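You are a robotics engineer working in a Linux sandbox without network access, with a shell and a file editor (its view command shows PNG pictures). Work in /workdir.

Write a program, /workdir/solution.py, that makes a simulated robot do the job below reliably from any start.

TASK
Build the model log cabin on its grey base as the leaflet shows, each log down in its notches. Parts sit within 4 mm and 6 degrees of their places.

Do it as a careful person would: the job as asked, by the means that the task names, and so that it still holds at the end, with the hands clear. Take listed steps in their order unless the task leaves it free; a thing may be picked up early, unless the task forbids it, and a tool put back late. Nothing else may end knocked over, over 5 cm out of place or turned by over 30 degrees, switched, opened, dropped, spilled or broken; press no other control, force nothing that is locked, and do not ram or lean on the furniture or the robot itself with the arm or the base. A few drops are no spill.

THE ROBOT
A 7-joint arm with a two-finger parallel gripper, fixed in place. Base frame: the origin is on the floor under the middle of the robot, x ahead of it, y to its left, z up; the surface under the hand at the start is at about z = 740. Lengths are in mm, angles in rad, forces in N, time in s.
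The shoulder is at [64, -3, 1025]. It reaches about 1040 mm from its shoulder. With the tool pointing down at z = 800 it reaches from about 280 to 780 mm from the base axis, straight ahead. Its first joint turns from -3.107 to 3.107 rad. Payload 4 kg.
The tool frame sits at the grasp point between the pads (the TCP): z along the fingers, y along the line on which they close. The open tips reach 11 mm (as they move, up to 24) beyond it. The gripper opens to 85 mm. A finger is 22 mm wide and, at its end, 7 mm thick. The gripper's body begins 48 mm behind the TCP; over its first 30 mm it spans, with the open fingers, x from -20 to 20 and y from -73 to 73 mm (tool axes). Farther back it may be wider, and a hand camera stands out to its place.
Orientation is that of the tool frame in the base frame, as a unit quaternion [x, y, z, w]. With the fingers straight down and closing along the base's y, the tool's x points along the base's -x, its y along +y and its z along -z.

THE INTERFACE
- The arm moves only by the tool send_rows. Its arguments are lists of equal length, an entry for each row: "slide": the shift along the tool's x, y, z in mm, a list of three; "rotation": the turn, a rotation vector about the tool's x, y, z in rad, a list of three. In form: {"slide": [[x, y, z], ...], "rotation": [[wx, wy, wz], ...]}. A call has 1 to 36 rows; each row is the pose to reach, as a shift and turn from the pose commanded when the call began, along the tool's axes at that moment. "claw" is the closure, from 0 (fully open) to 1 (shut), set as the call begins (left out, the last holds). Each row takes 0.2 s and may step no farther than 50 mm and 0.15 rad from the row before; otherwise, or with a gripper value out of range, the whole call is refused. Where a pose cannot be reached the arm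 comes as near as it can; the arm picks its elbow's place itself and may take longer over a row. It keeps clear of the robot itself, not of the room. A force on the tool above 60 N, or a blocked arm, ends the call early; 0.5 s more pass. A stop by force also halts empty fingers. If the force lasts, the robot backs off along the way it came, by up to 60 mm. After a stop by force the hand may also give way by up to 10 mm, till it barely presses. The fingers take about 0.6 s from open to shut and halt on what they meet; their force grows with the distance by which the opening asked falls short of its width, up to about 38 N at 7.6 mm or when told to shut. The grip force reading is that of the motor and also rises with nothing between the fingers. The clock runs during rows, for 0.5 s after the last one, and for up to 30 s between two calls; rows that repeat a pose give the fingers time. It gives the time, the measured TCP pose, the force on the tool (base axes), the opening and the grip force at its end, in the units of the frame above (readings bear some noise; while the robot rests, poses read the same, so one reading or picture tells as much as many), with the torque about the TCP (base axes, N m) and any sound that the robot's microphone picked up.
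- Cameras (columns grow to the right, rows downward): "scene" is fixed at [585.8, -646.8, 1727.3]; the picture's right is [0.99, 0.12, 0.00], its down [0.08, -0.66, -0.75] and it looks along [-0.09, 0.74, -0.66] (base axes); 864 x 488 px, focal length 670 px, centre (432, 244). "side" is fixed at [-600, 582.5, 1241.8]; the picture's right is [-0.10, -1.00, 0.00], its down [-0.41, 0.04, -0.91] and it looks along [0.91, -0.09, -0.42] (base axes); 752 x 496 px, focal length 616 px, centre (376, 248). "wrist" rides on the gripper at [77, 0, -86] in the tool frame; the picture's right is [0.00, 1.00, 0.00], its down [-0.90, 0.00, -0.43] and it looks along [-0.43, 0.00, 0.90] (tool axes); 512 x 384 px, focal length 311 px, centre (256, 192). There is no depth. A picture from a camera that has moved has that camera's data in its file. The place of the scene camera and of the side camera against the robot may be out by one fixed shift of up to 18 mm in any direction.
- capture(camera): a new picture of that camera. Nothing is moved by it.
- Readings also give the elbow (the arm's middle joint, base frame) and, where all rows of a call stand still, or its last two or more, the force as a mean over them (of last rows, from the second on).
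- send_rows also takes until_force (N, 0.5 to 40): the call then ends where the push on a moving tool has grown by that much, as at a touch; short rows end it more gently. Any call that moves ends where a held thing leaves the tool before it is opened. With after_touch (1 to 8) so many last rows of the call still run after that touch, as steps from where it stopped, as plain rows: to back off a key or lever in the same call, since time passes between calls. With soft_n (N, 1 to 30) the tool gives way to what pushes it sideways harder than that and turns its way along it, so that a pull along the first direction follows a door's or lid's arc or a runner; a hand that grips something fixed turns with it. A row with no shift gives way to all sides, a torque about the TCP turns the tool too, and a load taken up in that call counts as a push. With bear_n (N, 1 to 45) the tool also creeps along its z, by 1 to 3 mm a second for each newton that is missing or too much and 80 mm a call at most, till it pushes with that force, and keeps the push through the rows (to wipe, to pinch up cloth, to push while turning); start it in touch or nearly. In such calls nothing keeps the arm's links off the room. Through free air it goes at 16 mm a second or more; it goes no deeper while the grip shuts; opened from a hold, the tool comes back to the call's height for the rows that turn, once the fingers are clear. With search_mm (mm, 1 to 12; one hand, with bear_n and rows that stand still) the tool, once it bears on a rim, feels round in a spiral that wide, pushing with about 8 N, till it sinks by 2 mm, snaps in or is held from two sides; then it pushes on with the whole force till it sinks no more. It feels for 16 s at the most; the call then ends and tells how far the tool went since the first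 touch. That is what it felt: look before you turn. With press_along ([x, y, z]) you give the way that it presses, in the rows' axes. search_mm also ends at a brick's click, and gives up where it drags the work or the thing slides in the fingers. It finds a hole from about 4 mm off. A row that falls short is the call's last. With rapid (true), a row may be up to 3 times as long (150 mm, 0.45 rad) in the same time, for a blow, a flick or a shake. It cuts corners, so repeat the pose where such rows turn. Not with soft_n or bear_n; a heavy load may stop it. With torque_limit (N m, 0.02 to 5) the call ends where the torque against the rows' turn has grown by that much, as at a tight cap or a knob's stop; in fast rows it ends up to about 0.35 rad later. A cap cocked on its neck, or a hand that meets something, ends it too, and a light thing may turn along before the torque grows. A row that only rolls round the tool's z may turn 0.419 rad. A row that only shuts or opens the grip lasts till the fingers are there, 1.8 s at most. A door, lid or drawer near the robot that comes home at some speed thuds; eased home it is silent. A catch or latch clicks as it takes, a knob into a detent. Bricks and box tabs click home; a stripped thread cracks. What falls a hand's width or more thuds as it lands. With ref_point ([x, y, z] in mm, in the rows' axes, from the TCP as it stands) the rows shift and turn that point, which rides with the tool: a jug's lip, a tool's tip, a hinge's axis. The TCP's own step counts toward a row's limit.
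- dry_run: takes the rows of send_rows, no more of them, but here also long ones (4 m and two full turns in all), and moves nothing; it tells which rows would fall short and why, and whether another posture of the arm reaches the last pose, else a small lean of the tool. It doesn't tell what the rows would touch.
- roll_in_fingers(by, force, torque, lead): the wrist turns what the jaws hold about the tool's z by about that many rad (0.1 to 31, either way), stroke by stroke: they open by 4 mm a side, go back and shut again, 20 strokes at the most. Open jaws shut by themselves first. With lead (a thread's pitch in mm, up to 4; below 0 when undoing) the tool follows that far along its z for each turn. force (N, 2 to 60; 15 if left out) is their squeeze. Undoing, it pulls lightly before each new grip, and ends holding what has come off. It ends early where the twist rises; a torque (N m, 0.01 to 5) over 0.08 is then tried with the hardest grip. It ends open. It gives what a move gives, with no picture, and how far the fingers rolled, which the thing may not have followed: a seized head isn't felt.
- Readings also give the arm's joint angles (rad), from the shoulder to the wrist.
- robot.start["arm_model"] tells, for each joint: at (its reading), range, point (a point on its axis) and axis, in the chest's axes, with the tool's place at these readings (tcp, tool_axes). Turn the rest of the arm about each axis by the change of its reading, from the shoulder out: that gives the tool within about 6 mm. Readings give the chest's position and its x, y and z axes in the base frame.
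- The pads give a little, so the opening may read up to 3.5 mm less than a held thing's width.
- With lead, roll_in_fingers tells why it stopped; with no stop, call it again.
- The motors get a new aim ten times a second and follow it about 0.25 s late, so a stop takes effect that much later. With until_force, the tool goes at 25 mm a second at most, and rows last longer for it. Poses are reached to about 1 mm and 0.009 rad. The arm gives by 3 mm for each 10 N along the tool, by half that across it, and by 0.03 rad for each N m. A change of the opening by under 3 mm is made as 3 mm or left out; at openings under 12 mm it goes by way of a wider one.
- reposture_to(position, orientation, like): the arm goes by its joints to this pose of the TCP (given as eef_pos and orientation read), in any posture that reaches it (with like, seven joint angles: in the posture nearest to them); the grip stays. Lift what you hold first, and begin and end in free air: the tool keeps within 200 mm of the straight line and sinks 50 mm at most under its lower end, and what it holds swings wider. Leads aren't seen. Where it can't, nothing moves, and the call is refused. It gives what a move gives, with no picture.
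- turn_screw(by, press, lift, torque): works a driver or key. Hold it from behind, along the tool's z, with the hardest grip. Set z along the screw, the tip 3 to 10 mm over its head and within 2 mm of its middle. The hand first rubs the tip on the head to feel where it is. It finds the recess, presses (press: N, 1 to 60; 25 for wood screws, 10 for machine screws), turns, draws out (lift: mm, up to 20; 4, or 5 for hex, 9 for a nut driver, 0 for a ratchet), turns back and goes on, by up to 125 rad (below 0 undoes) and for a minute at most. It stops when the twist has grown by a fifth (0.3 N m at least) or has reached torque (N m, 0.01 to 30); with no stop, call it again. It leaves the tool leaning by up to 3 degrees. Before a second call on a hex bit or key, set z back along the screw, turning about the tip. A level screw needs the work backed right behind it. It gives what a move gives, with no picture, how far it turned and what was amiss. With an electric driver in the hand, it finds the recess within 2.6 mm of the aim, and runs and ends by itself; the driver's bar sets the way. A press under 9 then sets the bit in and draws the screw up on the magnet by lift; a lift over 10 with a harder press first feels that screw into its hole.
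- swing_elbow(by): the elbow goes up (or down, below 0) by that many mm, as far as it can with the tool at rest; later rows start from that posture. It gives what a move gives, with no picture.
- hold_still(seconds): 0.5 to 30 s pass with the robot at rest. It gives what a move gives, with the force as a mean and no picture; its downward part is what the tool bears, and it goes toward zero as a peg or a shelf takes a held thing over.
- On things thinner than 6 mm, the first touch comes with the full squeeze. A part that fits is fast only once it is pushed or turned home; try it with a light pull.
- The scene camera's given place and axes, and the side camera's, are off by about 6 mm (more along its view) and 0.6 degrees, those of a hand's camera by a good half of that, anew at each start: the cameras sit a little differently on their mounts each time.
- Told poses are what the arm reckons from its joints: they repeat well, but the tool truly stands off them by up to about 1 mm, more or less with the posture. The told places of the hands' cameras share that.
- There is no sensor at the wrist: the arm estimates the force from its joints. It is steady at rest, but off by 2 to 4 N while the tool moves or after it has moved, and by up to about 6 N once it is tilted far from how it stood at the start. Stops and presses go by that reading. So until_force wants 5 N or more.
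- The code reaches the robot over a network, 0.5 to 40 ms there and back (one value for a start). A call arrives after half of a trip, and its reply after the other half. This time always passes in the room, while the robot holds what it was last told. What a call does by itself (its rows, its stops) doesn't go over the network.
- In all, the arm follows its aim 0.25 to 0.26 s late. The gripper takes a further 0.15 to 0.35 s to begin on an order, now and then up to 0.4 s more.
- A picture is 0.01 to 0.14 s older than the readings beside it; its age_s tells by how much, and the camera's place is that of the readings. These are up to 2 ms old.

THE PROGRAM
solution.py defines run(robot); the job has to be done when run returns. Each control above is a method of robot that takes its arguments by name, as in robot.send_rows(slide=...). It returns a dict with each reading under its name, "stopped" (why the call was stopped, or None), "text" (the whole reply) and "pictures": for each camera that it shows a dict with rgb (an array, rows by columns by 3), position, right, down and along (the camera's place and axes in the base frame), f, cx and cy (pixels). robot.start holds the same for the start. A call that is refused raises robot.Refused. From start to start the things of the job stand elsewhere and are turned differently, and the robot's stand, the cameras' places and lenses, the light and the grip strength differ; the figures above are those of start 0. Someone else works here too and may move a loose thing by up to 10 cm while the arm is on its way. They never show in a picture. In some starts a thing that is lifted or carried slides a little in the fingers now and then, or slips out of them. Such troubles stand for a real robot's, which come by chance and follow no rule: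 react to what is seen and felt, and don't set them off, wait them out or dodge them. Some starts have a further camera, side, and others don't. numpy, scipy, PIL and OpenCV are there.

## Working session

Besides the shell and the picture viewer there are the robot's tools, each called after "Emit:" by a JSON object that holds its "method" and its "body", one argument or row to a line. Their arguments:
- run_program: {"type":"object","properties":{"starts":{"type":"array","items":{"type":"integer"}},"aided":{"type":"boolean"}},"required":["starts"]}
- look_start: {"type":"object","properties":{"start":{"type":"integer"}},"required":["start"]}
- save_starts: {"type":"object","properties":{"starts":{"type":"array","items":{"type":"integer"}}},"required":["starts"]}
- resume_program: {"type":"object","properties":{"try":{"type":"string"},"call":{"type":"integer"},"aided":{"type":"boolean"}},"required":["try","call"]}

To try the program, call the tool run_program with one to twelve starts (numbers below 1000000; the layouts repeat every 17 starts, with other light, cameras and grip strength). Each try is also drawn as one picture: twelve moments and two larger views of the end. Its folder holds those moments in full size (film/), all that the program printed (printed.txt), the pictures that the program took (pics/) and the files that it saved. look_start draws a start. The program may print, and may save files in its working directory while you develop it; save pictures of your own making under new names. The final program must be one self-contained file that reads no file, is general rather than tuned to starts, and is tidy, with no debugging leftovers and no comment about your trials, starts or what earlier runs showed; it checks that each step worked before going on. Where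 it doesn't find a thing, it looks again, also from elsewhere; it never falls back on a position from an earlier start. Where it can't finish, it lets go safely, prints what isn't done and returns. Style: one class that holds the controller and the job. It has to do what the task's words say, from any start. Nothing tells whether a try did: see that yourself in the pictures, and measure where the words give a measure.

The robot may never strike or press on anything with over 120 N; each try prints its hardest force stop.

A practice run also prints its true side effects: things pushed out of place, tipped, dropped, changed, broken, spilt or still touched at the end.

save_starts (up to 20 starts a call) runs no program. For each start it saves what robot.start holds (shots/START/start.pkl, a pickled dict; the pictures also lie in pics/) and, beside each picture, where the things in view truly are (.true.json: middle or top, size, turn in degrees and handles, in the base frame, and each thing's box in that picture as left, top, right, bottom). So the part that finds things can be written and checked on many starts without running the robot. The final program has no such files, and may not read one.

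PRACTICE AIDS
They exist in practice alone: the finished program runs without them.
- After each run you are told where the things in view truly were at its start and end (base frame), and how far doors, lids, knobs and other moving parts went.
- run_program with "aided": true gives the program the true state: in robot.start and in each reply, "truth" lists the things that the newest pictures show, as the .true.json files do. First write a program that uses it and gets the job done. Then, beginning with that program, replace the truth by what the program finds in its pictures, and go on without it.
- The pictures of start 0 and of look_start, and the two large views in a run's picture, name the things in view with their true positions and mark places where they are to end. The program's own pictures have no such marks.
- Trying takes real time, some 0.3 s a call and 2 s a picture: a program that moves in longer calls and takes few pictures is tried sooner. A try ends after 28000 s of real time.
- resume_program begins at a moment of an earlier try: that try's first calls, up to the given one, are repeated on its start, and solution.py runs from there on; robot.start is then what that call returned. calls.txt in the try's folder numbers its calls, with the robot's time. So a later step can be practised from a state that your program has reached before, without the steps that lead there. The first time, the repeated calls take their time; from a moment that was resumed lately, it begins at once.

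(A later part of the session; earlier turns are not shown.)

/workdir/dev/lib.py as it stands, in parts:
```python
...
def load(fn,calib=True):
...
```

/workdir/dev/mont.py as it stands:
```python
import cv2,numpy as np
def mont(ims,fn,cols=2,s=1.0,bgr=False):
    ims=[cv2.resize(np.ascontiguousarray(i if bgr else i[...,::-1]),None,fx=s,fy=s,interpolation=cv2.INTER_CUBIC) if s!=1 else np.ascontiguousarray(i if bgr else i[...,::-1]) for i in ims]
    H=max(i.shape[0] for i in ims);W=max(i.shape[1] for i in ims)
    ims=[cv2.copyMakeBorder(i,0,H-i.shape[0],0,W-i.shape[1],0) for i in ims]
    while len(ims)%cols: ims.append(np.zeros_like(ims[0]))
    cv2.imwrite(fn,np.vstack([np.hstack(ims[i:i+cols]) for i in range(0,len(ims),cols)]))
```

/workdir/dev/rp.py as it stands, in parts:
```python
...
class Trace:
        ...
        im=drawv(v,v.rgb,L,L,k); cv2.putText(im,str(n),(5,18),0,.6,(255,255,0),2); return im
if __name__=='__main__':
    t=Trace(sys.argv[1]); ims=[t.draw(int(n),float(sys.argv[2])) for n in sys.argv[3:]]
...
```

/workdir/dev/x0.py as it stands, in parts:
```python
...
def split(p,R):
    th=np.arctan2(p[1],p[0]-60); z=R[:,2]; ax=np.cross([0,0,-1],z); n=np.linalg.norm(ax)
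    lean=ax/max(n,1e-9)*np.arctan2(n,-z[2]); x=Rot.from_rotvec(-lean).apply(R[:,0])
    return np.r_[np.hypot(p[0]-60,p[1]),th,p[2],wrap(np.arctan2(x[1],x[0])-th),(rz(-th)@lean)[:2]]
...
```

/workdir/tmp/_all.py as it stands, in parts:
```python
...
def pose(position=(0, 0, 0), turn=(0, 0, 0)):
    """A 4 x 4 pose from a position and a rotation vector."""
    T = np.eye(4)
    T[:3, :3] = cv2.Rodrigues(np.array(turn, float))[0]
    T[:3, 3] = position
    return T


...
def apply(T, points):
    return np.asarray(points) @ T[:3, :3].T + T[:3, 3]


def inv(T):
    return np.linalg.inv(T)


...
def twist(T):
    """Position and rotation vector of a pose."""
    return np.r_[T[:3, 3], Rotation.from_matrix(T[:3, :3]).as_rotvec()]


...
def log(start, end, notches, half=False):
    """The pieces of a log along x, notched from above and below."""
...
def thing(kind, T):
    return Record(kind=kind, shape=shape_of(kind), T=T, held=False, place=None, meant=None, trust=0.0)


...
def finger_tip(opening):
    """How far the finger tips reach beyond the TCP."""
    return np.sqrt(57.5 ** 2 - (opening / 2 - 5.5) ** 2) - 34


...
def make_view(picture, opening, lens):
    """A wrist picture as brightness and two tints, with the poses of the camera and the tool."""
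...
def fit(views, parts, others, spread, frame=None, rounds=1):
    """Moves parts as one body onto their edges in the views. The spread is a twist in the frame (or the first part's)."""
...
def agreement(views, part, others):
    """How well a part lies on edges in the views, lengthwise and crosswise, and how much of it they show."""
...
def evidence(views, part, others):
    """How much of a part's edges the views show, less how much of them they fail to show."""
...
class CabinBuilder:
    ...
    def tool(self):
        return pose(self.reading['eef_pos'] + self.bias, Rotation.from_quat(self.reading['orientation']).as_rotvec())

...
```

View /workdir/tmp/o.png

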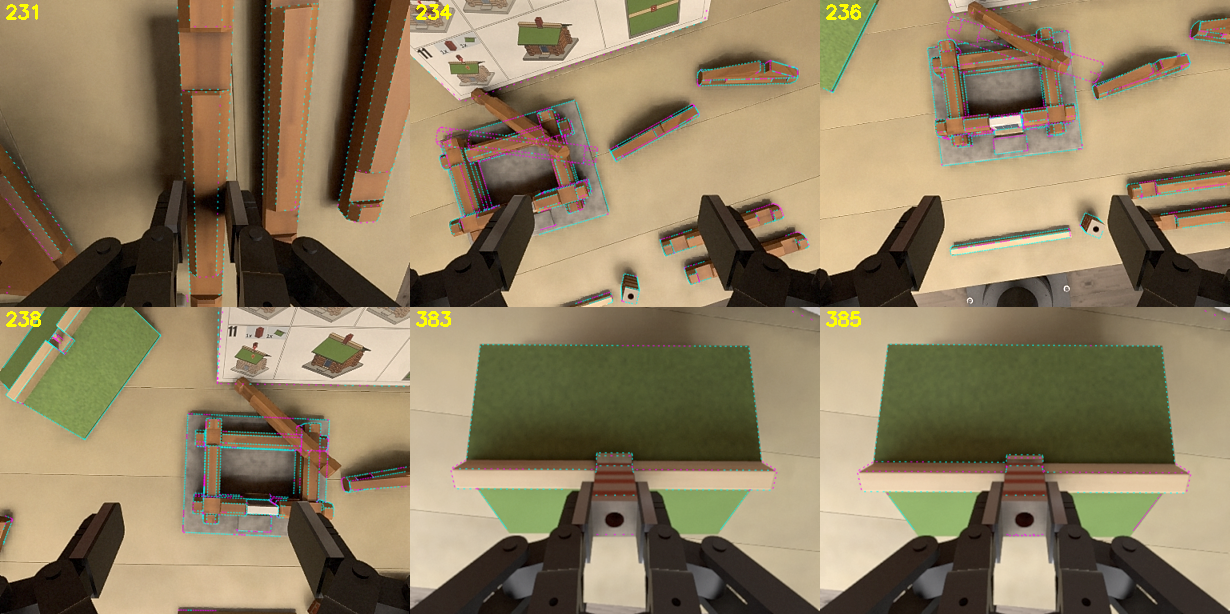

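```bash
cd /workdir/dev; cat > mk_held.py <<'E'
from rp import *
import os
out=[]
for run in sys.argv[2:]:
  for d in sorted(glob.glob(f'/workdir/runs/{run}*/trace.pkl')):
    name=d.split('/')[-2]; t=Trace(name); seq=None; prevk=None
    for i,st in enumerate(t.states):
        tag=st['tag'].strip()
        if tag=='grip': seq=None
        if tag=='alt':
            n=st['n']; o=t.log[n-1][2]; p=o['pictures']['wrist']
            if seq is None: seq=dict(run=name,seat=st['seat'],views=[],lens=st['lens'],tint=st['tint']); out.append(seq)
            if len(seq['views'])<5: seq['views'].append(dict(n=n,pic=p,opening=st['opening'],things=st['things'],truth=o.get('truth'),call=t.log[n-2][1].keys().__contains__('until_force')))
pickle.dump(out,open(sys.argv[1],'wb')); print(len(out))
E
python mk_held.py ../tmp/held.pkl 008_start0 008_start2 008_start3 009_start0 009_start1 009_start5 009_start7 009_start4; ls -la ../tmp/held.pkl; cat > t9.py <<'E'
from lib import *
S=pickle.load(open('/workdir/tmp/held.pkl','rb'))
def mk(s,w):
    v=make_view(w['pic'],w['opening'],s['lens']); v.rgb=w['pic']['rgb']; L=[]
    for k,T,h,p in w['things']:
        t=thing(k,T); t.held=h; L.append(t)
    return v,[x for x in L if x.held][0],[x for x in L if not x.held]
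if __name__=='__main__':
  R=[]
  for i,s in enumerate(S):
    seat=s['seat']
    for j,w in enumerate(s['views'][:4 if s['run']>'009' else 3]):
        v,part,others=mk(s,w); tool=v.hand.T; frame=tool@pose((0,0,finger_tip(w['opening'])-10)); r=[]
        for spread,rounds in (((0.8,0.5,0.3,0.015,0.004,0.005),0),((5,0.8,5,0.03,0.13,0.012),2)):
            part.T=tool@seat; fit([v],[part],others,np.array(spread),frame,rounds); r.append((*agreement([v],part,others),evidence([v],part,others),part.T))
        d=twist(inv(r[0][3])@r[1][3])*[1,1,1,57,57,57]; big=np.abs(apply(r[0][3],part.shape.corners)-apply(r[1][3],part.shape.corners)).max()
        R.append((i,j,part.kind,r,d,big))
        if big>2 and r[1][0]>1.15*r[0][0]: print(i,j,s['run'][2:].replace('start',''),w['n'],part.kind[:5],*[f'{a:.2f}/{b:.0f}/{c:.0f}' for a,b,c,_ in r],d.round(1)[[0,2,3,4]])
  pickle.dump(R,open('/workdir/tmp/heldR.pkl','wb')); print(len(R))
E
time python t9.py
```

```text
164
-rw-r--r-- 1 agent agent 363797058 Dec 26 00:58 ../tmp/held.pkl
9 0 8_0 183 short 0.47/78/15 0.58/89/25 [ 0.5 -0.7  0.   2.3]
12 0 8_0 228 cross 0.48/145/34 0.56/147/37 [ 0.5 -1.1  0.2 -0.7]
14 1 8_0 261 long  0.39/191/41 0.49/185/40 [ 0.4 -0.8 -0.1  0.9]
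15 0 8_0 274 gable 0.26/178/13 0.56/183/29 [ 0.4  0.3 -1.2 -1.3]
15 1 8_0 276 gable 0.27/178/8 0.46/181/17 [-1.5  2.4 -1.  -0.5]
15 2 8_0 278 gable 0.27/178/7 0.46/183/17 [-1.2  2.2 -1.2 -0.6]
16 0 8_0 289 gable 0.44/165/14 0.51/171/23 [-1.2 -2.2 -0.8 -0. ]
18 2 8_2 55 door 0.42/72/12 0.54/73/15 [ 2.2  0.4 -0.  -2.9]
20 1 8_2 83 cross 0.35/181/24 0.55/181/39 [0.2 0.9 0.5 1. ]
20 2 8_2 85 cross 0.32/181/7 0.60/171/45 [-0.3  1.9  0.7 -0.8]
21 1 8_2 98 short 0.22/74/-0 0.59/73/24 [ 1.4 -0.4 -0.5  3.2]
21 2 8_2 100 short 0.22/69/-1 0.60/68/21 [ 1.3 -0.3 -0.5  3.3]
26 1 8_2 173 short 0.24/91/11 0.53/88/22 [1.2 0.9 0.  1.7]
27 0 8_2 186 short 0.46/97/14 0.64/106/27 [ 0.   0.5 -0.4 -2.7]
27 2 8_2 190 short 0.39/97/12 0.57/104/24 [ 1.2  1.6 -0.3 -1.6]
28 2 8_2 205 long  0.42/173/14 0.49/173/39 [-0.1  0.7 -0.8  0.9]
31 0 8_2 265 cross 0.43/181/33 0.57/180/47 [0.3 1.2 0.7 0.8]
31 1 8_2 267 cross 0.32/181/3 0.56/167/43 [-0.7  1.5  1.  -0.3]
31 2 8_2 269 cross 0.31/181/6 0.58/168/44 [-0.7  1.6  0.9 -0.5]
34 0 8_2 310 gable 0.34/185/19 0.62/188/34 [ 0.2  1.3 -1.5 -0.9]
34 1 8_2 312 gable 0.28/185/9 0.51/203/17 [-8.4 -3.6  0.3  3.4]
34 2 8_2 314 gable 0.32/185/13 0.52/187/24 [-0.8  2.3  1.1 -0.7]
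35 0 8_2 325 gable 0.35/181/20 0.62/188/34 [ 0.3  1.3 -1.7 -0.9]
35 1 8_2 327 gable 0.31/185/15 0.54/187/25 [-0.3  1.6  0.8 -0.6]
35 2 8_2 329 gable 0.30/185/15 0.55/187/26 [-0.7  2.1  0.9 -0.5]
36 2 8_2 344 beam 0.40/183/36 0.64/189/39 [ 1.2  4.  -0.  -0.9]
37 0 8_2 355 roof 0.47/258/42 0.56/253/65 [ 0.9  1.1 -0.3 -0.3]
39 0 8_2 404 roof 0.54/405/73 0.66/402/102 [-0.   1.6 -0.4 -0. ]
39 1 8_2 406 roof 0.56/409/78 0.66/414/107 [ 0.   1.6 -0.4 -0.1]
39 2 8_2 408 roof 0.53/405/72 0.65/414/103 [ 0.1  1.5 -0.4 -0.1]
40 1 8_2 440 roof 0.57/363/69 0.66/401/102 [ 0.   1.4  0.5 -0.2]
40 2 8_2 442 roof 0.56/363/68 0.65/401/101 [ 0.1  1.4  0.5 -0.2]
42 2 8_2 472 chimn 0.19/29/-2 0.45/49/7 [0.  2.1 5.  0.1]
43 2 8_3 55 door 0.36/73/5 0.48/77/15 [ 2.7  2.2  0.2 -2.9]
46 0 8_3 96 short 0.26/77/11 0.67/70/24 [ 1.4  0.8  0.2 -2.6]
46 1 8_3 98 short 0.27/71/11 0.60/64/20 [ 1.2  0.9  0.2 -2.3]
47 0 8_3 111 short 0.48/96/17 0.61/100/32 [-0.7  0.5  0.9 -2.4]
47 2 8_3 115 short 0.43/96/10 0.58/102/28 [-0.4  1.1  0.6 -2.6]
58 0 8_3 294 gable 0.35/182/22 0.64/185/34 [ 0.3  0.5  0.6 -1.4]
58 1 8_3 296 gable 0.36/183/20 0.62/185/30 [ 0.   1.6  0.6 -0.6]
58 2 8_3 298 gable 0.36/183/21 0.60/185/30 [-0.1  0.9  0.2 -1.3]
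60 1 8_3 326 beam 0.52/158/25 0.69/194/46 [-0.2  1.3 -0.7  1.9]
60 2 8_3 328 beam 0.52/158/26 0.64/162/37 [-0.4  0.1  0.1  3.1]
61 0 8_3 339 roof 0.25/257/-8 0.68/243/71 [-0.1  1.   3.4 -0.1]
61 1 8_3 341 roof 0.21/258/-9 0.68/242/73 [-0.6  0.6  2.6  0.1]
61 2 8_3 343 roof 0.20/259/-11 0.69/242/73 [-0.6  0.6  2.7  0.1]
65 3 9_0 85 cross 0.49/169/35 0.58/171/43 [ 0.1  1.  -0.3 -0.8]
68 1 9_0 129 short 0.40/82/15 0.58/83/25 [ 0.3 -0.7 -0.2  2. ]
68 2 9_0 131 short 0.40/77/15 0.59/79/24 [ 0.5 -1.  -0.3  2. ]
68 3 9_0 133 short 0.40/70/12 0.58/72/21 [ 0.1 -0.7 -0.4  2. ]
71 2 9_0 179 cross 0.31/171/26 0.54/171/42 [-0.1  1.5 -0.4 -0.6]
71 3 9_0 181 cross 0.32/171/25 0.50/171/37 [ 0.9  1.7 -0.3 -0.3]
75 1 9_0 242 cross 0.40/174/32 0.54/169/40 [-0.1  1.1 -0.3 -0.8]
78 3 9_0 295 long  0.29/189/39 0.49/174/43 [1.1 1.5 0.1 0.9]
79 0 9_0 313 gable 0.20/162/10 0.53/183/25 [-0.3  1.7 -1.2 -0.7]
79 1 9_0 315 gable 0.26/164/6 0.44/182/15 [-1.7  2.8 -0.8 -0.4]
79 2 9_0 317 gable 0.26/164/5 0.43/181/13 [-2.2  3.2 -0.9 -0.6]
79 3 9_0 319 gable 0.32/164/10 0.46/169/12 [-0.4 -7.9 -0.   8.3]
80 0 9_0 337 gable 0.42/167/12 0.50/168/20 [-0.2 -1.8 -0.8  1.4]
82 2 9_1 55 door 0.35/75/9 0.48/76/12 [ 2.   1.  -0.2 -2.1]
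84 2 9_1 87 cross 0.31/165/22 0.52/160/36 [-0.8  1.   0.  -1. ]
84 3 9_1 89 cross 0.29/153/18 0.51/160/35 [-0.5  1.4 -0.  -1.5]
85 3 9_1 105 short 0.38/96/12 0.51/96/20 [ 1.6  1.5 -0.  -1.7]
87 2 9_1 135 long  0.36/161/28 0.57/153/37 [-0.9  1.5  0.1 -0.4]
87 3 9_1 137 long  0.35/159/21 0.56/154/35 [-0.8  2.2 -0.  -1.2]
88 1 9_1 149 cross 0.40/173/30 0.47/162/36 [-0.6  0.4 -0.2 -1.4]
88 2 9_1 151 cross 0.39/175/28 0.53/164/39 [-0.6  0.7 -0.4 -1.4]
88 3 9_1 153 cross 0.41/175/29 0.51/164/38 [-0.4  0.8 -0.3 -1.3]
89 3 9_1 173 cross 0.44/171/31 0.52/160/36 [-0.3  0.8 -0.4 -1.4]
91 0 9_1 199 short 0.38/65/10 0.60/64/17 [ 1.2 -1.8 -0.1 -0.4]
93 2 9_1 235 cross 0.35/161/24 0.48/160/36 [-0.3  1.6 -0.  -1.2]
93 3 9_1 237 cross 0.29/155/20 0.39/160/29 [-0.1  1.7 -0.  -1.7]
94 1 9_1 249 cross 0.35/161/25 0.47/160/34 [-0.4  1.2  0.1 -1. ]
94 2 9_1 251 cross 0.34/161/24 0.48/160/36 [-0.4  1.3  0.  -1.1]
94 3 9_1 253 cross 0.37/161/25 0.52/160/36 [-0.1  1.5  0.1 -1.1]
96 2 9_1 283 long  0.36/161/27 0.57/153/35 [-0.4  1.6 -0.5 -1.1]
98 0 9_1 311 gable 0.32/182/13 0.57/187/27 [-0.4  1.1 -0.8 -0.7]
98 1 9_1 313 gable 0.24/182/4 0.40/189/20 [-0.3  2.4  1.  -1.4]
98 2 9_1 315 gable 0.27/182/3 0.51/188/23 [-0.3  1.3  0.8 -0.6]
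98 3 9_1 317 gable 0.30/182/8 0.52/187/21 [-0.3  1.6 -1.2 -0.8]
99 1 9_1 349 beam 0.47/172/27 0.59/170/35 [-0.2  2.8 -0.1  1.9]
99 2 9_1 351 beam 0.44/172/25 0.58/177/35 [-0.3  2.1 -0.1  2.7]
99 3 9_1 353 beam 0.44/173/27 0.58/161/32 [-0.   3.1  0.   0.3]
101 0 9_1 379 chimn 0.19/30/-1 0.59/28/7 [-1.  -0.2  0.2  6.6]
102 1 9_10 53 door 0.24/72/11 0.58/72/16 [-0.3 -4.   0.   2.3]
102 2 9_10 55 door 0.28/72/6 0.62/72/13 [-1.3 -4.4 -0.   4.2]
102 3 9_10 57 door 0.36/72/8 0.59/60/11 [-0.8 -4.4  0.1  3.8]
103 1 9_10 69 cross 0.38/163/34 0.53/162/42 [-0.6  0.9 -0.2 -1. ]
103 2 9_10 71 cross 0.34/163/30 0.56/162/44 [-0.5  1.3 -0.5 -0.9]
103 3 9_10 73 cross 0.37/157/28 0.53/162/42 [-0.5  1.5 -0.5 -1. ]
104 3 9_10 89 cross 0.35/161/28 0.52/160/36 [-0.6  1.2 -0.3 -1. ]
107 1 9_10 133 long  0.40/164/28 0.49/171/46 [-0.9 -2.1  0.1  0.4]
109 3 9_10 169 cross 0.45/163/34 0.58/163/40 [-0.5  0.6 -0.3 -1.2]
110 1 9_10 181 short 0.28/84/13 0.52/81/21 [ 2.4 -1.8 -0.2  5.3]
110 2 9_10 183 short 0.35/79/15 0.49/77/21 [ 1.8 -1.3 -0.1  5.7]
110 3 9_10 185 short 0.30/76/13 0.50/77/22 [ 1.8 -1.3 -0.1  5.6]
111 1 9_10 197 short 0.21/96/-0 0.41/94/15 [-0.7  4.9 -0.4  1.4]
111 2 9_10 199 short 0.18/96/-2 0.47/102/20 [ 0.2  4.4 -0.3 -1.3]
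111 3 9_10 201 short 0.22/96/1 0.49/101/20 [-0.8  4.8 -0.3 -0.2]
114 2 9_10 247 cross 0.37/161/29 0.45/163/35 [-0.3  0.9 -0.2 -1.2]
116 1 9_10 281 long  0.20/212/-6 0.53/220/54 [ 0.1 -7.7  0.4 -3.1]
116 2 9_10 283 long  0.14/212/-8 0.56/220/56 [ 0.4 -8.   0.9 -3.2]
116 3 9_10 285 long  0.16/212/-7 0.58/221/60 [ 0.3 -7.8  0.8 -3. ]
117 0 9_10 295 gable 0.34/181/18 0.64/186/37 [ 0.4  0.4 -1.2 -1.5]
117 1 9_10 297 gable 0.27/181/7 0.52/181/23 [-0.1  1.9  1.4 -0.5]
117 2 9_10 299 gable 0.30/182/10 0.56/181/26 [ 0.1  1.8  1.3 -0.6]
117 3 9_10 301 gable 0.29/183/7 0.57/185/29 [-0.7  1.9  1.2 -0.9]
118 0 9_10 315 gable 0.23/164/12 0.57/186/31 [-0.3  0.9 -1.7  1.4]
118 1 9_10 317 gable 0.30/164/7 0.49/181/24 [ 0.5  2.4 -1.6  0.6]
118 2 9_10 319 gable 0.30/168/5 0.51/159/13 [-0.4 -3.7 -0.6 -5.4]
118 3 9_10 321 gable 0.26/164/6 0.53/181/25 [ 0.7  2.5 -1.6  0.5]
119 1 9_10 333 beam 0.32/177/24 0.63/177/31 [ 0.1  2.4 -0.1 -0.8]
119 2 9_10 335 beam 0.32/177/23 0.63/178/31 [ 0.3  2.2 -0.1 -0.7]
119 3 9_10 337 beam 0.32/177/26 0.62/177/31 [ 0.1  1.8 -0.  -0.4]
120 0 9_10 347 roof 0.47/227/34 0.61/227/63 [ 0.2  1.3 -0.3 -0.1]
123 3 9_5 53 door 0.25/64/1 0.54/66/10 [-1.1  2.5 -0.2 -0.5]
124 2 9_5 79 cross 0.40/173/24 0.50/172/34 [ 0.1  1.2 -0.1 -0.7]
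124 3 9_5 81 cross 0.40/173/25 0.51/174/37 [ 0.2  1.6 -0.1 -1. ]
125 2 9_5 95 cross 0.39/173/25 0.55/186/40 [ 0.1  1.3 -0.5 -0.6]
125 3 9_5 97 cross 0.34/171/20 0.50/186/37 [ 0.1  1.6 -0.4 -0.7]
126 3 9_5 113 short 0.41/97/9 0.51/101/18 [ 3.   3.4 -0.  -2. ]
127 3 9_5 130 short 0.32/97/6 0.50/96/17 [ 1.8  3.  -0.3 -1.9]
128 2 9_5 172 long  0.28/171/17 0.58/159/36 [-1.3  1.9 -0.5  0.4]
128 3 9_5 174 long  0.28/171/19 0.60/148/34 [-1.   2.6 -0.3 -0.9]
130 1 9_5 202 cross 0.34/173/22 0.46/188/32 [-0.   1.4 -0.2 -0.6]
130 2 9_5 204 cross 0.26/173/18 0.45/186/32 [ 0.4  1.9 -0.4 -1. ]
130 3 9_5 206 cross 0.32/173/19 0.50/186/35 [ 0.1  2.  -0.6 -0.9]
131 0 9_5 216 short 0.31/97/1 0.56/97/20 [-0.3 -1.6 -0.1  1.1]
131 3 9_5 222 short 0.35/97/3 0.46/97/18 [ 1.7  1.7 -0.2 -0.8]
132 2 9_5 240 short 0.12/82/-6 0.35/76/5 [-0.4  1.5 -0.2 -0.8]
132 3 9_5 242 short 0.19/83/-4 0.37/76/6 [ 0.6  1.9 -0.3 -0.9]
133 2 9_5 265 long  0.22/166/-6 0.58/156/36 [-0.8  2.1  0.1 -1. ]
133 3 9_5 267 long  0.35/164/24 0.60/152/37 [-0.7  2.2 -0.2 -1.3]
134 2 9_5 289 cross 0.39/173/25 0.47/170/33 [ 1.1  1.8 -0.3 -0.8]
134 3 9_5 291 cross 0.38/171/24 0.50/170/36 [ 1.   1.8 -0.2 -0.7]
135 0 9_5 301 cross 0.30/147/25 0.45/150/28 [-0.1  0.8  0.1  2.3]
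137 1 9_5 335 long  0.34/161/-0 0.51/155/31 [ 0.4  2.1  0.8 -0.3]
137 2 9_5 337 long  0.29/158/-6 0.52/163/36 [ 0.1  3.   0.9 -1. ]
137 3 9_5 339 long  0.23/159/-12 0.53/159/35 [0.8 1.9 0.7 0.5]
138 0 9_5 349 gable 0.29/171/18 0.54/171/21 [ 0.1  1.7  0.1 -0.7]
138 1 9_5 351 gable 0.22/171/0 0.45/172/12 [ 0.   2.2 -0.6 -0. ]
138 2 9_5 353 gable 0.13/171/-8 0.51/175/18 [-0.5  2.   1.1 -0.4]
138 3 9_5 355 gable 0.22/171/-1 0.51/175/21 [-0.   2.2  1.2 -0.1]
139 0 9_5 365 gable 0.26/171/7 0.53/172/19 [-0.1  1.2 -0.5  0.7]
139 1 9_5 367 gable 0.30/171/5 0.53/170/22 [-0.6  4.6 -1.5  4.3]
139 2 9_5 369 gable 0.34/171/9 0.49/174/20 [-0.1  1.4 -1.4  0.6]
139 3 9_5 371 gable 0.16/171/0 0.51/171/19 [-1.3  1.4 -0.9  4.5]
140 1 9_5 383 beam 0.26/191/22 0.45/187/28 [-0.4  2.7  0.1 -1.2]
140 2 9_5 385 beam 0.25/191/21 0.43/187/28 [-0.5  3.2  0.1 -1.7]
140 3 9_5 387 beam 0.25/191/22 0.41/188/25 [-0.2  1.5 -0.  -0.4]
141 0 9_5 397 roof 0.18/260/-9 0.54/260/63 [ 0.5 -0.2  4.2 -0. ]
141 1 9_5 400 roof 0.19/259/-10 0.55/263/63 [ 0.3 -0.5  3.7 -0. ]
141 2 9_5 402 roof 0.18/260/-10 0.54/263/60 [ 0.3 -0.5  3.6 -0.1]
141 3 9_5 404 roof 0.21/259/-9 0.53/263/60 [ 0.3 -0.4  3.3 -0.2]
146 1 9_7 105 cross 0.34/171/32 0.59/176/46 [ 0.5 -1.6  0.   1. ]
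148 0 9_7 135 short 0.45/62/13 0.70/65/21 [ 1.  -1.6  0.1  1.2]
150 0 9_7 167 cross 0.27/171/14 0.55/175/54 [-0.2 -3.5 -0.6  0.1]
150 1 9_7 169 cross 0.28/171/13 0.54/176/45 [ 0.9 -2.3 -0.4 -0.7]
150 2 9_7 171 cross 0.33/171/19 0.57/174/46 [ 0.6 -2.6 -0.5 -0.5]
150 3 9_7 173 cross 0.31/171/20 0.59/178/49 [ 1.2 -2.  -0.2 -0.8]
152 3 9_7 205 short 0.52/73/18 0.64/83/27 [ 0.6 -1.1 -0.1  1.4]
154 0 9_7 231 long  0.08/188/-15 0.47/213/54 [ -1.3 -13.1  -0.7  -0.2]
155 2 9_7 304 long  0.23/189/28 0.64/175/46 [-0.9 -0.6  0.2 -3.1]
155 3 9_7 306 long  0.29/191/27 0.64/169/44 [-1.1  1.  -0.4 -4.1]
161 0 9_4 79 cross 0.35/175/40 0.54/190/44 [-0.5  0.8 -0.2 -1.2]
161 3 9_4 85 cross 0.40/177/36 0.58/176/48 [-0.3  1.   0.2 -0.7]
162 3 9_4 101 short 0.42/97/15 0.53/97/22 [ 1.8  1.4  0.1 -1.5]
587
real	0m26.015s
user	0m49.703s
sys	0m0.471s
```

```bash
cd /workdir && ls && wc -l src/* && cat src/a_geo.py src/b_parts.py
```

```text
__pycache__
build.sh
dev
pics
runs
shots
solution.py
src
start0
tmp
  152 src/a_geo.py
  156 src/b_parts.py
  313 src/c_vision.py
  125 src/d_motion.py
  102 src/e_look.py
   55 src/f_plan.py
  276 src/g_job.py
    4 src/z_run.py
 1183 total
"""Builds the model log cabin on its base, step by step as the leaflet shows.

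Every part is a union of convex pieces. The wrist camera finds a part by its colour in plan views
of the table and then fits its edges. The same models serve to choose grasps that keep clear.
Lengths are in mm and angles in rad.
"""
import itertools
from functools import lru_cache
from types import SimpleNamespace as Record

import cv2
import numpy as np
from scipy.optimize import least_squares
from scipy.spatial import ConvexHull
from scipy.spatial.transform import Rotation

PI = np.pi
TABLE = 740.0


# ---------------------------------------------------------------- geometry

def pose(position=(0, 0, 0), turn=(0, 0, 0)):
    """A 4 x 4 pose from a position and a rotation vector."""
    T = np.eye(4)
    T[:3, :3] = cv2.Rodrigues(np.array(turn, float))[0]
    T[:3, 3] = position
    return T


def flat(x, y, z, yaw=0.0):
    """A level pose."""
    return pose((x, y, z), (0, 0, yaw))


def turned(x=0.0, y=0.0, z=0.0):
    return pose(turn=(x, y, z))


def apply(T, points):
    return np.asarray(points) @ T[:3, :3].T + T[:3, 3]


def inv(T):
    return np.linalg.inv(T)


def norm(v, axis=-1):
    return np.linalg.norm(v, axis=axis)


def twist(T):
    """Position and rotation vector of a pose."""
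    return np.r_[T[:3, 3], Rotation.from_matrix(T[:3, :3]).as_rotvec()]


def untwist(change):
    return pose(change[:3], change[3:])


def apart(A, B):
    """Distance and angle between two poses."""
    change = twist(inv(A) @ B)
    return norm(change[:3]), norm(change[3:])


def yaw_of(T):
    return np.arctan2(T[1, 0], T[0, 0])


def wrap(angle, period=2 * PI):
    return (angle + period / 2) % period - period / 2


def box(xs, ys, zs):
    return np.array(list(itertools.product(xs, ys, zs)), float)


def bar(xs, section):
    """A prism along x with the given (y, z) section."""
    return np.array([(x, y, z) for x in xs for y, z in section], float)


def solid(pieces, step=4.0):
    """A union of convex pieces: their planes, and points along the union's edges."""
    planes, edges = [], []
    for corners in pieces:
        faces = ConvexHull(corners).equations
        faces = faces[np.unique(faces.round(3) + 0.0, axis=0, return_index=True)[1]]
        planes.append(faces)
        on = np.abs(corners @ faces[:, :3].T + faces[:, 3]) < 1e-2
        for i, j in itertools.combinations(range(len(corners)), 2):
            length = norm(corners[j] - corners[i])
            if (on[i] & on[j]).sum() >= 2 and length > 2.5:
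                n = max(2, round(length / step))
                along = (corners[j] - corners[i]) / length
                edges += [np.r_[corners[i] + along * length * (k + 0.5) / n, along] for k in range(n)]
    most = max(map(len, planes))
    shape = Record(pieces=pieces, corners=np.vstack(pieces),
                   planes=np.array([np.resize(p, (most, 4)) for p in planes]).swapaxes(0, 1))
    shape.radius = norm(shape.corners).max()
    edges = np.array(edges)
    edges = edges[np.unique(edges[:, :3].round(1), axis=0, return_index=True)[1]]
    points, along = edges[:, :3], edges[:, 3:]

    # An edge between two pieces that lie flush is none; of the others, keep the faces on both sides.
    u = np.cross(along, (0.31, 0.57, 0.76))
    u /= norm(u)[:, None]
    turn = np.linspace(0, 2 * PI, 72, endpoint=False)[:, None]
    ring = u[:, None] * np.cos(turn) + np.cross(along, u)[:, None] * np.sin(turn)
    inside = depth(shape, points[:, None] + 0.2 * ring) > -1e-6
    count = inside.sum(1)
    real = (np.abs(count - 36) > 3) & (count < 70) & (count > 0)
    rows = np.arange(len(points))
    sides = np.stack([ring[rows, (inside & ~np.roll(inside, k, 1)).argmax(1)] for k in (1, -1)], 1)
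    reach = np.arange(0.5, 6.1, 0.5)
    level = depth(shape, points[:, None, None] + sides[:, :, None] * reach[:, None])
    width = 0.5 + 0.5 * np.cumprod(np.abs(level) < 0.1 + 0.09 * reach, axis=2).sum(2)
    shape.points, shape.along, shape.sides = points[real], along[real], (sides * width[..., None])[real]
    shape.wire = np.vstack([shape.points, np.unique(shape.corners, axis=0)])
    return shape


def depth(shape, points):
    """How deep the points lie in a solid; below zero outside."""
    heights = shape.planes[..., :3] @ points.reshape(-1, 3).T + shape.planes[..., 3:]
    return -heights.max(0).min(0).reshape(points.shape[:-1])


def hidden(shape, eye, points, slack=0.4):
    """Which of the points a solid hides from the eye (all in the solid's frame)."""
    start = (shape.planes[..., :3] @ eye + shape.planes[..., 3] + slack * 0.2)[..., None]
    rate = shape.planes[..., :3] @ (points - eye).T
    rate[np.abs(rate) < 1e-9] = 1e-9
    t = -start / rate
    enter = np.where(rate < 0, t, 0).max(0)
    leave = np.where(rate > 0, t, 9).min(0)
    return ((enter < leave) & (enter < 1 - slack / norm(points - eye))).any(0)


def gap(shape, T, things, most=20.0):
    """The least distance from a solid at T to the things, up to `most`; below zero where they overlap."""
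    for thing in things:
        A = inv(thing.T) @ T
        if norm(A[:3, 3]) < shape.radius + thing.shape.radius + most:
            for body, points in ((thing.shape, apply(A, shape.wire)), (shape, apply(inv(A), thing.shape.wire))):
                near = ((points > body.corners.min(0) - most) & (points < body.corners.max(0) + most)).all(1)
                if near.any():
                    most = min(most, -depth(body, points[near]).max())
                if most < 0:
                    return most
    return most


# ---------------------------------------------------------------- the kit

BROWN, GREEN, NEUTRAL, ODD, PALE = range(5)


def chamfered(y, z, cut):
    """A rectangular section with its corners cut off."""
    return [(s * a, t * b) for a, b in ((y, z - cut), (y - cut, z)) for s in (1, -1) for t in (1, -1)]


def log(start, end, notches, half=False):
    """The pieces of a log along x, notched from above and below."""
    xs = [start] + [x + s * 12.5 for x in notches for s in (-1, 1)] + [end]
    sections = [chamfered(11, 11, 4.8), list(itertools.product((-11, 11), (-5.5, 5.5)))]
    if half:
        sections = [[p for p in section if p[1] > 0] + [(11, 0), (-11, 0)] for section in sections]
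    return [bar(xs[i:i + 2], sections[i % 2]) for i in range(len(xs) - 1)]


def base_pieces():
    pieces = [box((-111.7, 111.7), (-99.7, 87.7), (0, 13.8)), box((-26, 26), (-92, -68), (13.8, 19))]
    for y, sill in ((48, (-96, 96, (-70, 70))), (-48, (-96, -23.5, (-70,))), (-48, (23.5, 96, (70,)))):
        pieces += [piece + (0, y, 14) for piece in log(*sill, half=True)]
    return pieces + [box((-22, 22), (-48 + s * 7, -48 + s * 15), (13.8, 22.7)) for s in (1, -1)]


def gable_pieces():
    slopes = [np.array([(s * x, y, z) for x, z in ((74, 11), (7, 11), (7, 50)) for y in (-7, 7)], float)
              for s in (1, -1)]
    return log(-74, 74, (-48, 48)) + slopes + [box((-7, 7), (-7, 7), (11, 37))]


def roof_pieces():
    slopes = [bar((-104, 104), [(0, 49), (0, 54), (s * 85.5, 0), (s * 85.5, 4.6)]) for s in (1, -1)]
    ridge = [box((s * 12.5, s * 104), (-7, 7), (50, 68)) for s in (1, -1)]
    return slopes + ridge + [box((-12.2, 12.2), (-12.2, 12.2), (49, 55.7)), bar((-3, 3), [(-3, 55), (3, 55), (-3, 67), (3, 67)])]


def door_pieces():
    return [np.vstack([box((-22, 22), (-6, 6), (-25.7, 25.7)), box((-20.7, 20.7), (-4.7, 4.7), (-27, 27))])]


def leaflet_pieces():
    return [bar((-208.5, 208.5), [(0, 0), (3, 0), (139, 269), (142, 269)]), box((-208.5, 208.5), (3, 190), (0, 2))]


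def kind_of(pieces, count, colour, alike, least, **handling):
    """alike: turns that leave the part looking the same; least: the score from which it counts as seen.

    For handling: it is `width` thick between the fingers, held at one of `xs` and the height `at`, with the tips
    no lower than `low`. It meets its seat `lead` above its place, and may be let go rolled by `slack`.
    """
    return Record(pieces=pieces, count=count, colour=colour, alike=alike, least=least, **handling)


def both_ways(*values):
    return sorted({s * value for value in values for s in (1, -1)}, key=abs)


HALF_TURN = [turned(), turned(z=PI)]
OVER = [A @ B for B in (turned(), turned(PI)) for A in HALF_TURN]
LOG = dict(width=22, at=0, low=-8.5, lead=5.5, slack=0.16)
KINDS = {
    'base': kind_of(base_pieces(), 1, NEUTRAL, [turned()], 0.1),
    'leaflet': kind_of(leaflet_pieces(), 1, NEUTRAL, [turned()], 0.05),
    'roof': kind_of(roof_pieces(), 1, GREEN, HALF_TURN, 0.18,
                    width=14, xs=both_ways(26, 36), at=63, low=53, lead=8, slack=0.08),
    'gable': kind_of(gable_pieces(), 2, BROWN, HALF_TURN, 0.24,
                     width=14, xs=both_ways(0, 14), at=29, low=16, lead=5.5, slack=0.08),
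    'long log': kind_of(log(-96, 96, (-70, 70)), 4, BROWN, OVER, 0.24, xs=both_ways(0, 20, 40), **LOG),
    'cross log': kind_of(log(-74, 74, (-48, 48)), 6, BROWN, OVER, 0.24, xs=both_ways(0, 11, 22), **LOG),
    'short log': kind_of(log(-36.5, 36.5, (10.5,)), 4, BROWN, OVER[::2], 0.24, xs=(-14, -9), **LOG),
    'beam': kind_of([bar((-96, 96), chamfered(6, 6, 1.7))], 1, PALE,
                    [A @ turned(k * PI / 2) for k in range(4) for A in HALF_TURN], 0.11,
                    width=12, xs=both_ways(0, 20, 40), at=1, low=-3.7, lead=13, slack=0.08),
    'door': kind_of(door_pieces(), 1, NEUTRAL, OVER, 0.12, width=12, xs=(0,), at=15, low=2, lead=9, slack=0.08),
    'chimney': kind_of([box((-10.9, 10.9), (-10.9, 10.9), (-20, 20))], 1, ODD,
                       [turned(z=k * PI / 2) for k in range(4)], 0.18,
                       width=22, xs=(0,), at=11, low=0, lead=12.5, slack=0.0),
}


def steps():
    """The leaflet's steps: each part with its place on the base, whose door side is -y."""
    def across(kind, z):
        return [(kind, flat(x, 0, z, PI / 2)) for x in (-70, 70)]

    def walls(z):
        return [('short log', flat(-59.5, -48, z, PI)), ('short log', flat(59.5, -48, z)), ('long log', flat(0, 48, z))]

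    return [[('door', flat(0, -48, 41))], across('cross log', 25), walls(36), across('cross log', 47), walls(58),
            across('cross log', 69), [('long log', flat(0, y, 80)) for y in (-48, 48)], across('gable', 91),
            [('beam', flat(0, 0, 134))], [('roof', flat(0, 0, 95.7))], [('chimney', flat(0, 0, 171.4))]]


@lru_cache(maxsize=None)
def shape_of(kind):
    return solid(KINDS[kind].pieces, 12.0 if kind == 'leaflet' else 4.0)


def thing(kind, T):
    return Record(kind=kind, shape=shape_of(kind), T=T, held=False, place=None, meant=None, trust=0.0)


def resting(kind, T, level):
    """The pose T, raised or lowered till the part touches the level."""
    return flat(0, 0, level - apply(T, shape_of(kind).corners)[:, 2].min()) @ T


# ---------------------------------------------------------------- the hand

UPPER_ARM, FOREARM, HAND, SPAN = 420.8, 314.4, 309.5, 728.0
OPENINGS = (0, 8.8, 12.4, 17.2, 21.2, 25.2, 29.2, 34.4, 42.4, 51.2, 68.4, 85.2)
CLAWS = (1, 0.9, 0.85, 0.8, 0.75, 0.7, 0.65, 0.6, 0.5, 0.4, 0.2, 0)
DOWN = turned(PI)
MOUNT = pose((76.8, 0, -86.1), (0, -0.4448, 0)) @ turned(z=PI / 2)


def finger_tip(opening):
    """How far the finger tips reach beyond the TCP."""
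    return np.sqrt(57.5 ** 2 - (opening / 2 - 5.5) ** 2) - 34


@lru_cache(maxsize=None)
def hand_shape(opening, grow=0.0):
    tip, pieces = finger_tip(opening), []
    for s in (1, -1):
        def level(x, out, z):
            return box((-x - grow, x + grow), (s * (opening / 2 - grow), s * (opening / 2 + out + grow)), (z,))
        pieces += [np.vstack([level(11, 7, tip + grow), level(11, 7, tip - 38)]),
                   np.vstack([level(7, 11, tip - 6.5), level(7, 13.5, tip - 12), level(9, 31, tip - 47)]),
                   np.vstack([level(19.5, 14, tip - 39), box((-19.5, 19.5), (s * 8, s * 22), (-75,))]),
                   np.vstack([level(14, 31, tip - 46), box((-14, 14), (s * 10, s * 70), (-70,))])]
    pieces += [box((-20, 20), (-25, 25), (-48, -70)), box((-20, 20), (-70, 70), (-70, -100))]
    if not grow:
        pieces += [box((-60, 97), (-45, 45), (-84, -170)), box((-45, 45), (-45, 45), (-170, -330))]
    return solid(pieces, 8.0)


@lru_cache(maxsize=None)
def grips(kind):
    """Ways to hold a part: the tool's pose in its frame once held and while taking it, and what speaks against each."""
    hold, found = KINDS[kind], []
    tips = box((-9.5, 9.5), (-hold.width / 2 - 11, hold.width / 2 + 11), (0,))
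    for x, pitch, roll, flip, shallow in itertools.product(hold.xs, np.linspace(-0.7, 0.7, 15), both_ways(*np.arange(0, 0.75 if kind == 'roof' else 0.45, 0.06)),
                                                           (0, PI), (0, 4)):
        centre = pose((x, 0, hold.at))
        take = centre @ turned(roll) @ turned(y=pitch) @ turned(z=flip) @ DOWN
        beyond = (hold.low + shallow - 2 * abs(roll) - apply(take, tips)[:, 2].min()) / take[2, 2]
        if beyond > -0.5:
            take = take @ pose((0, 0, beyond - finger_tip(hold.width)))
            found.append((centre @ turned(-roll) @ inv(centre) @ take, take,
                          1.5 * abs(pitch) + 8 * abs(roll) + 0.1 * shallow + abs(abs(x) - abs(hold.xs[0])) / 40))
    return [np.array(column) for column in zip(*found)]
```

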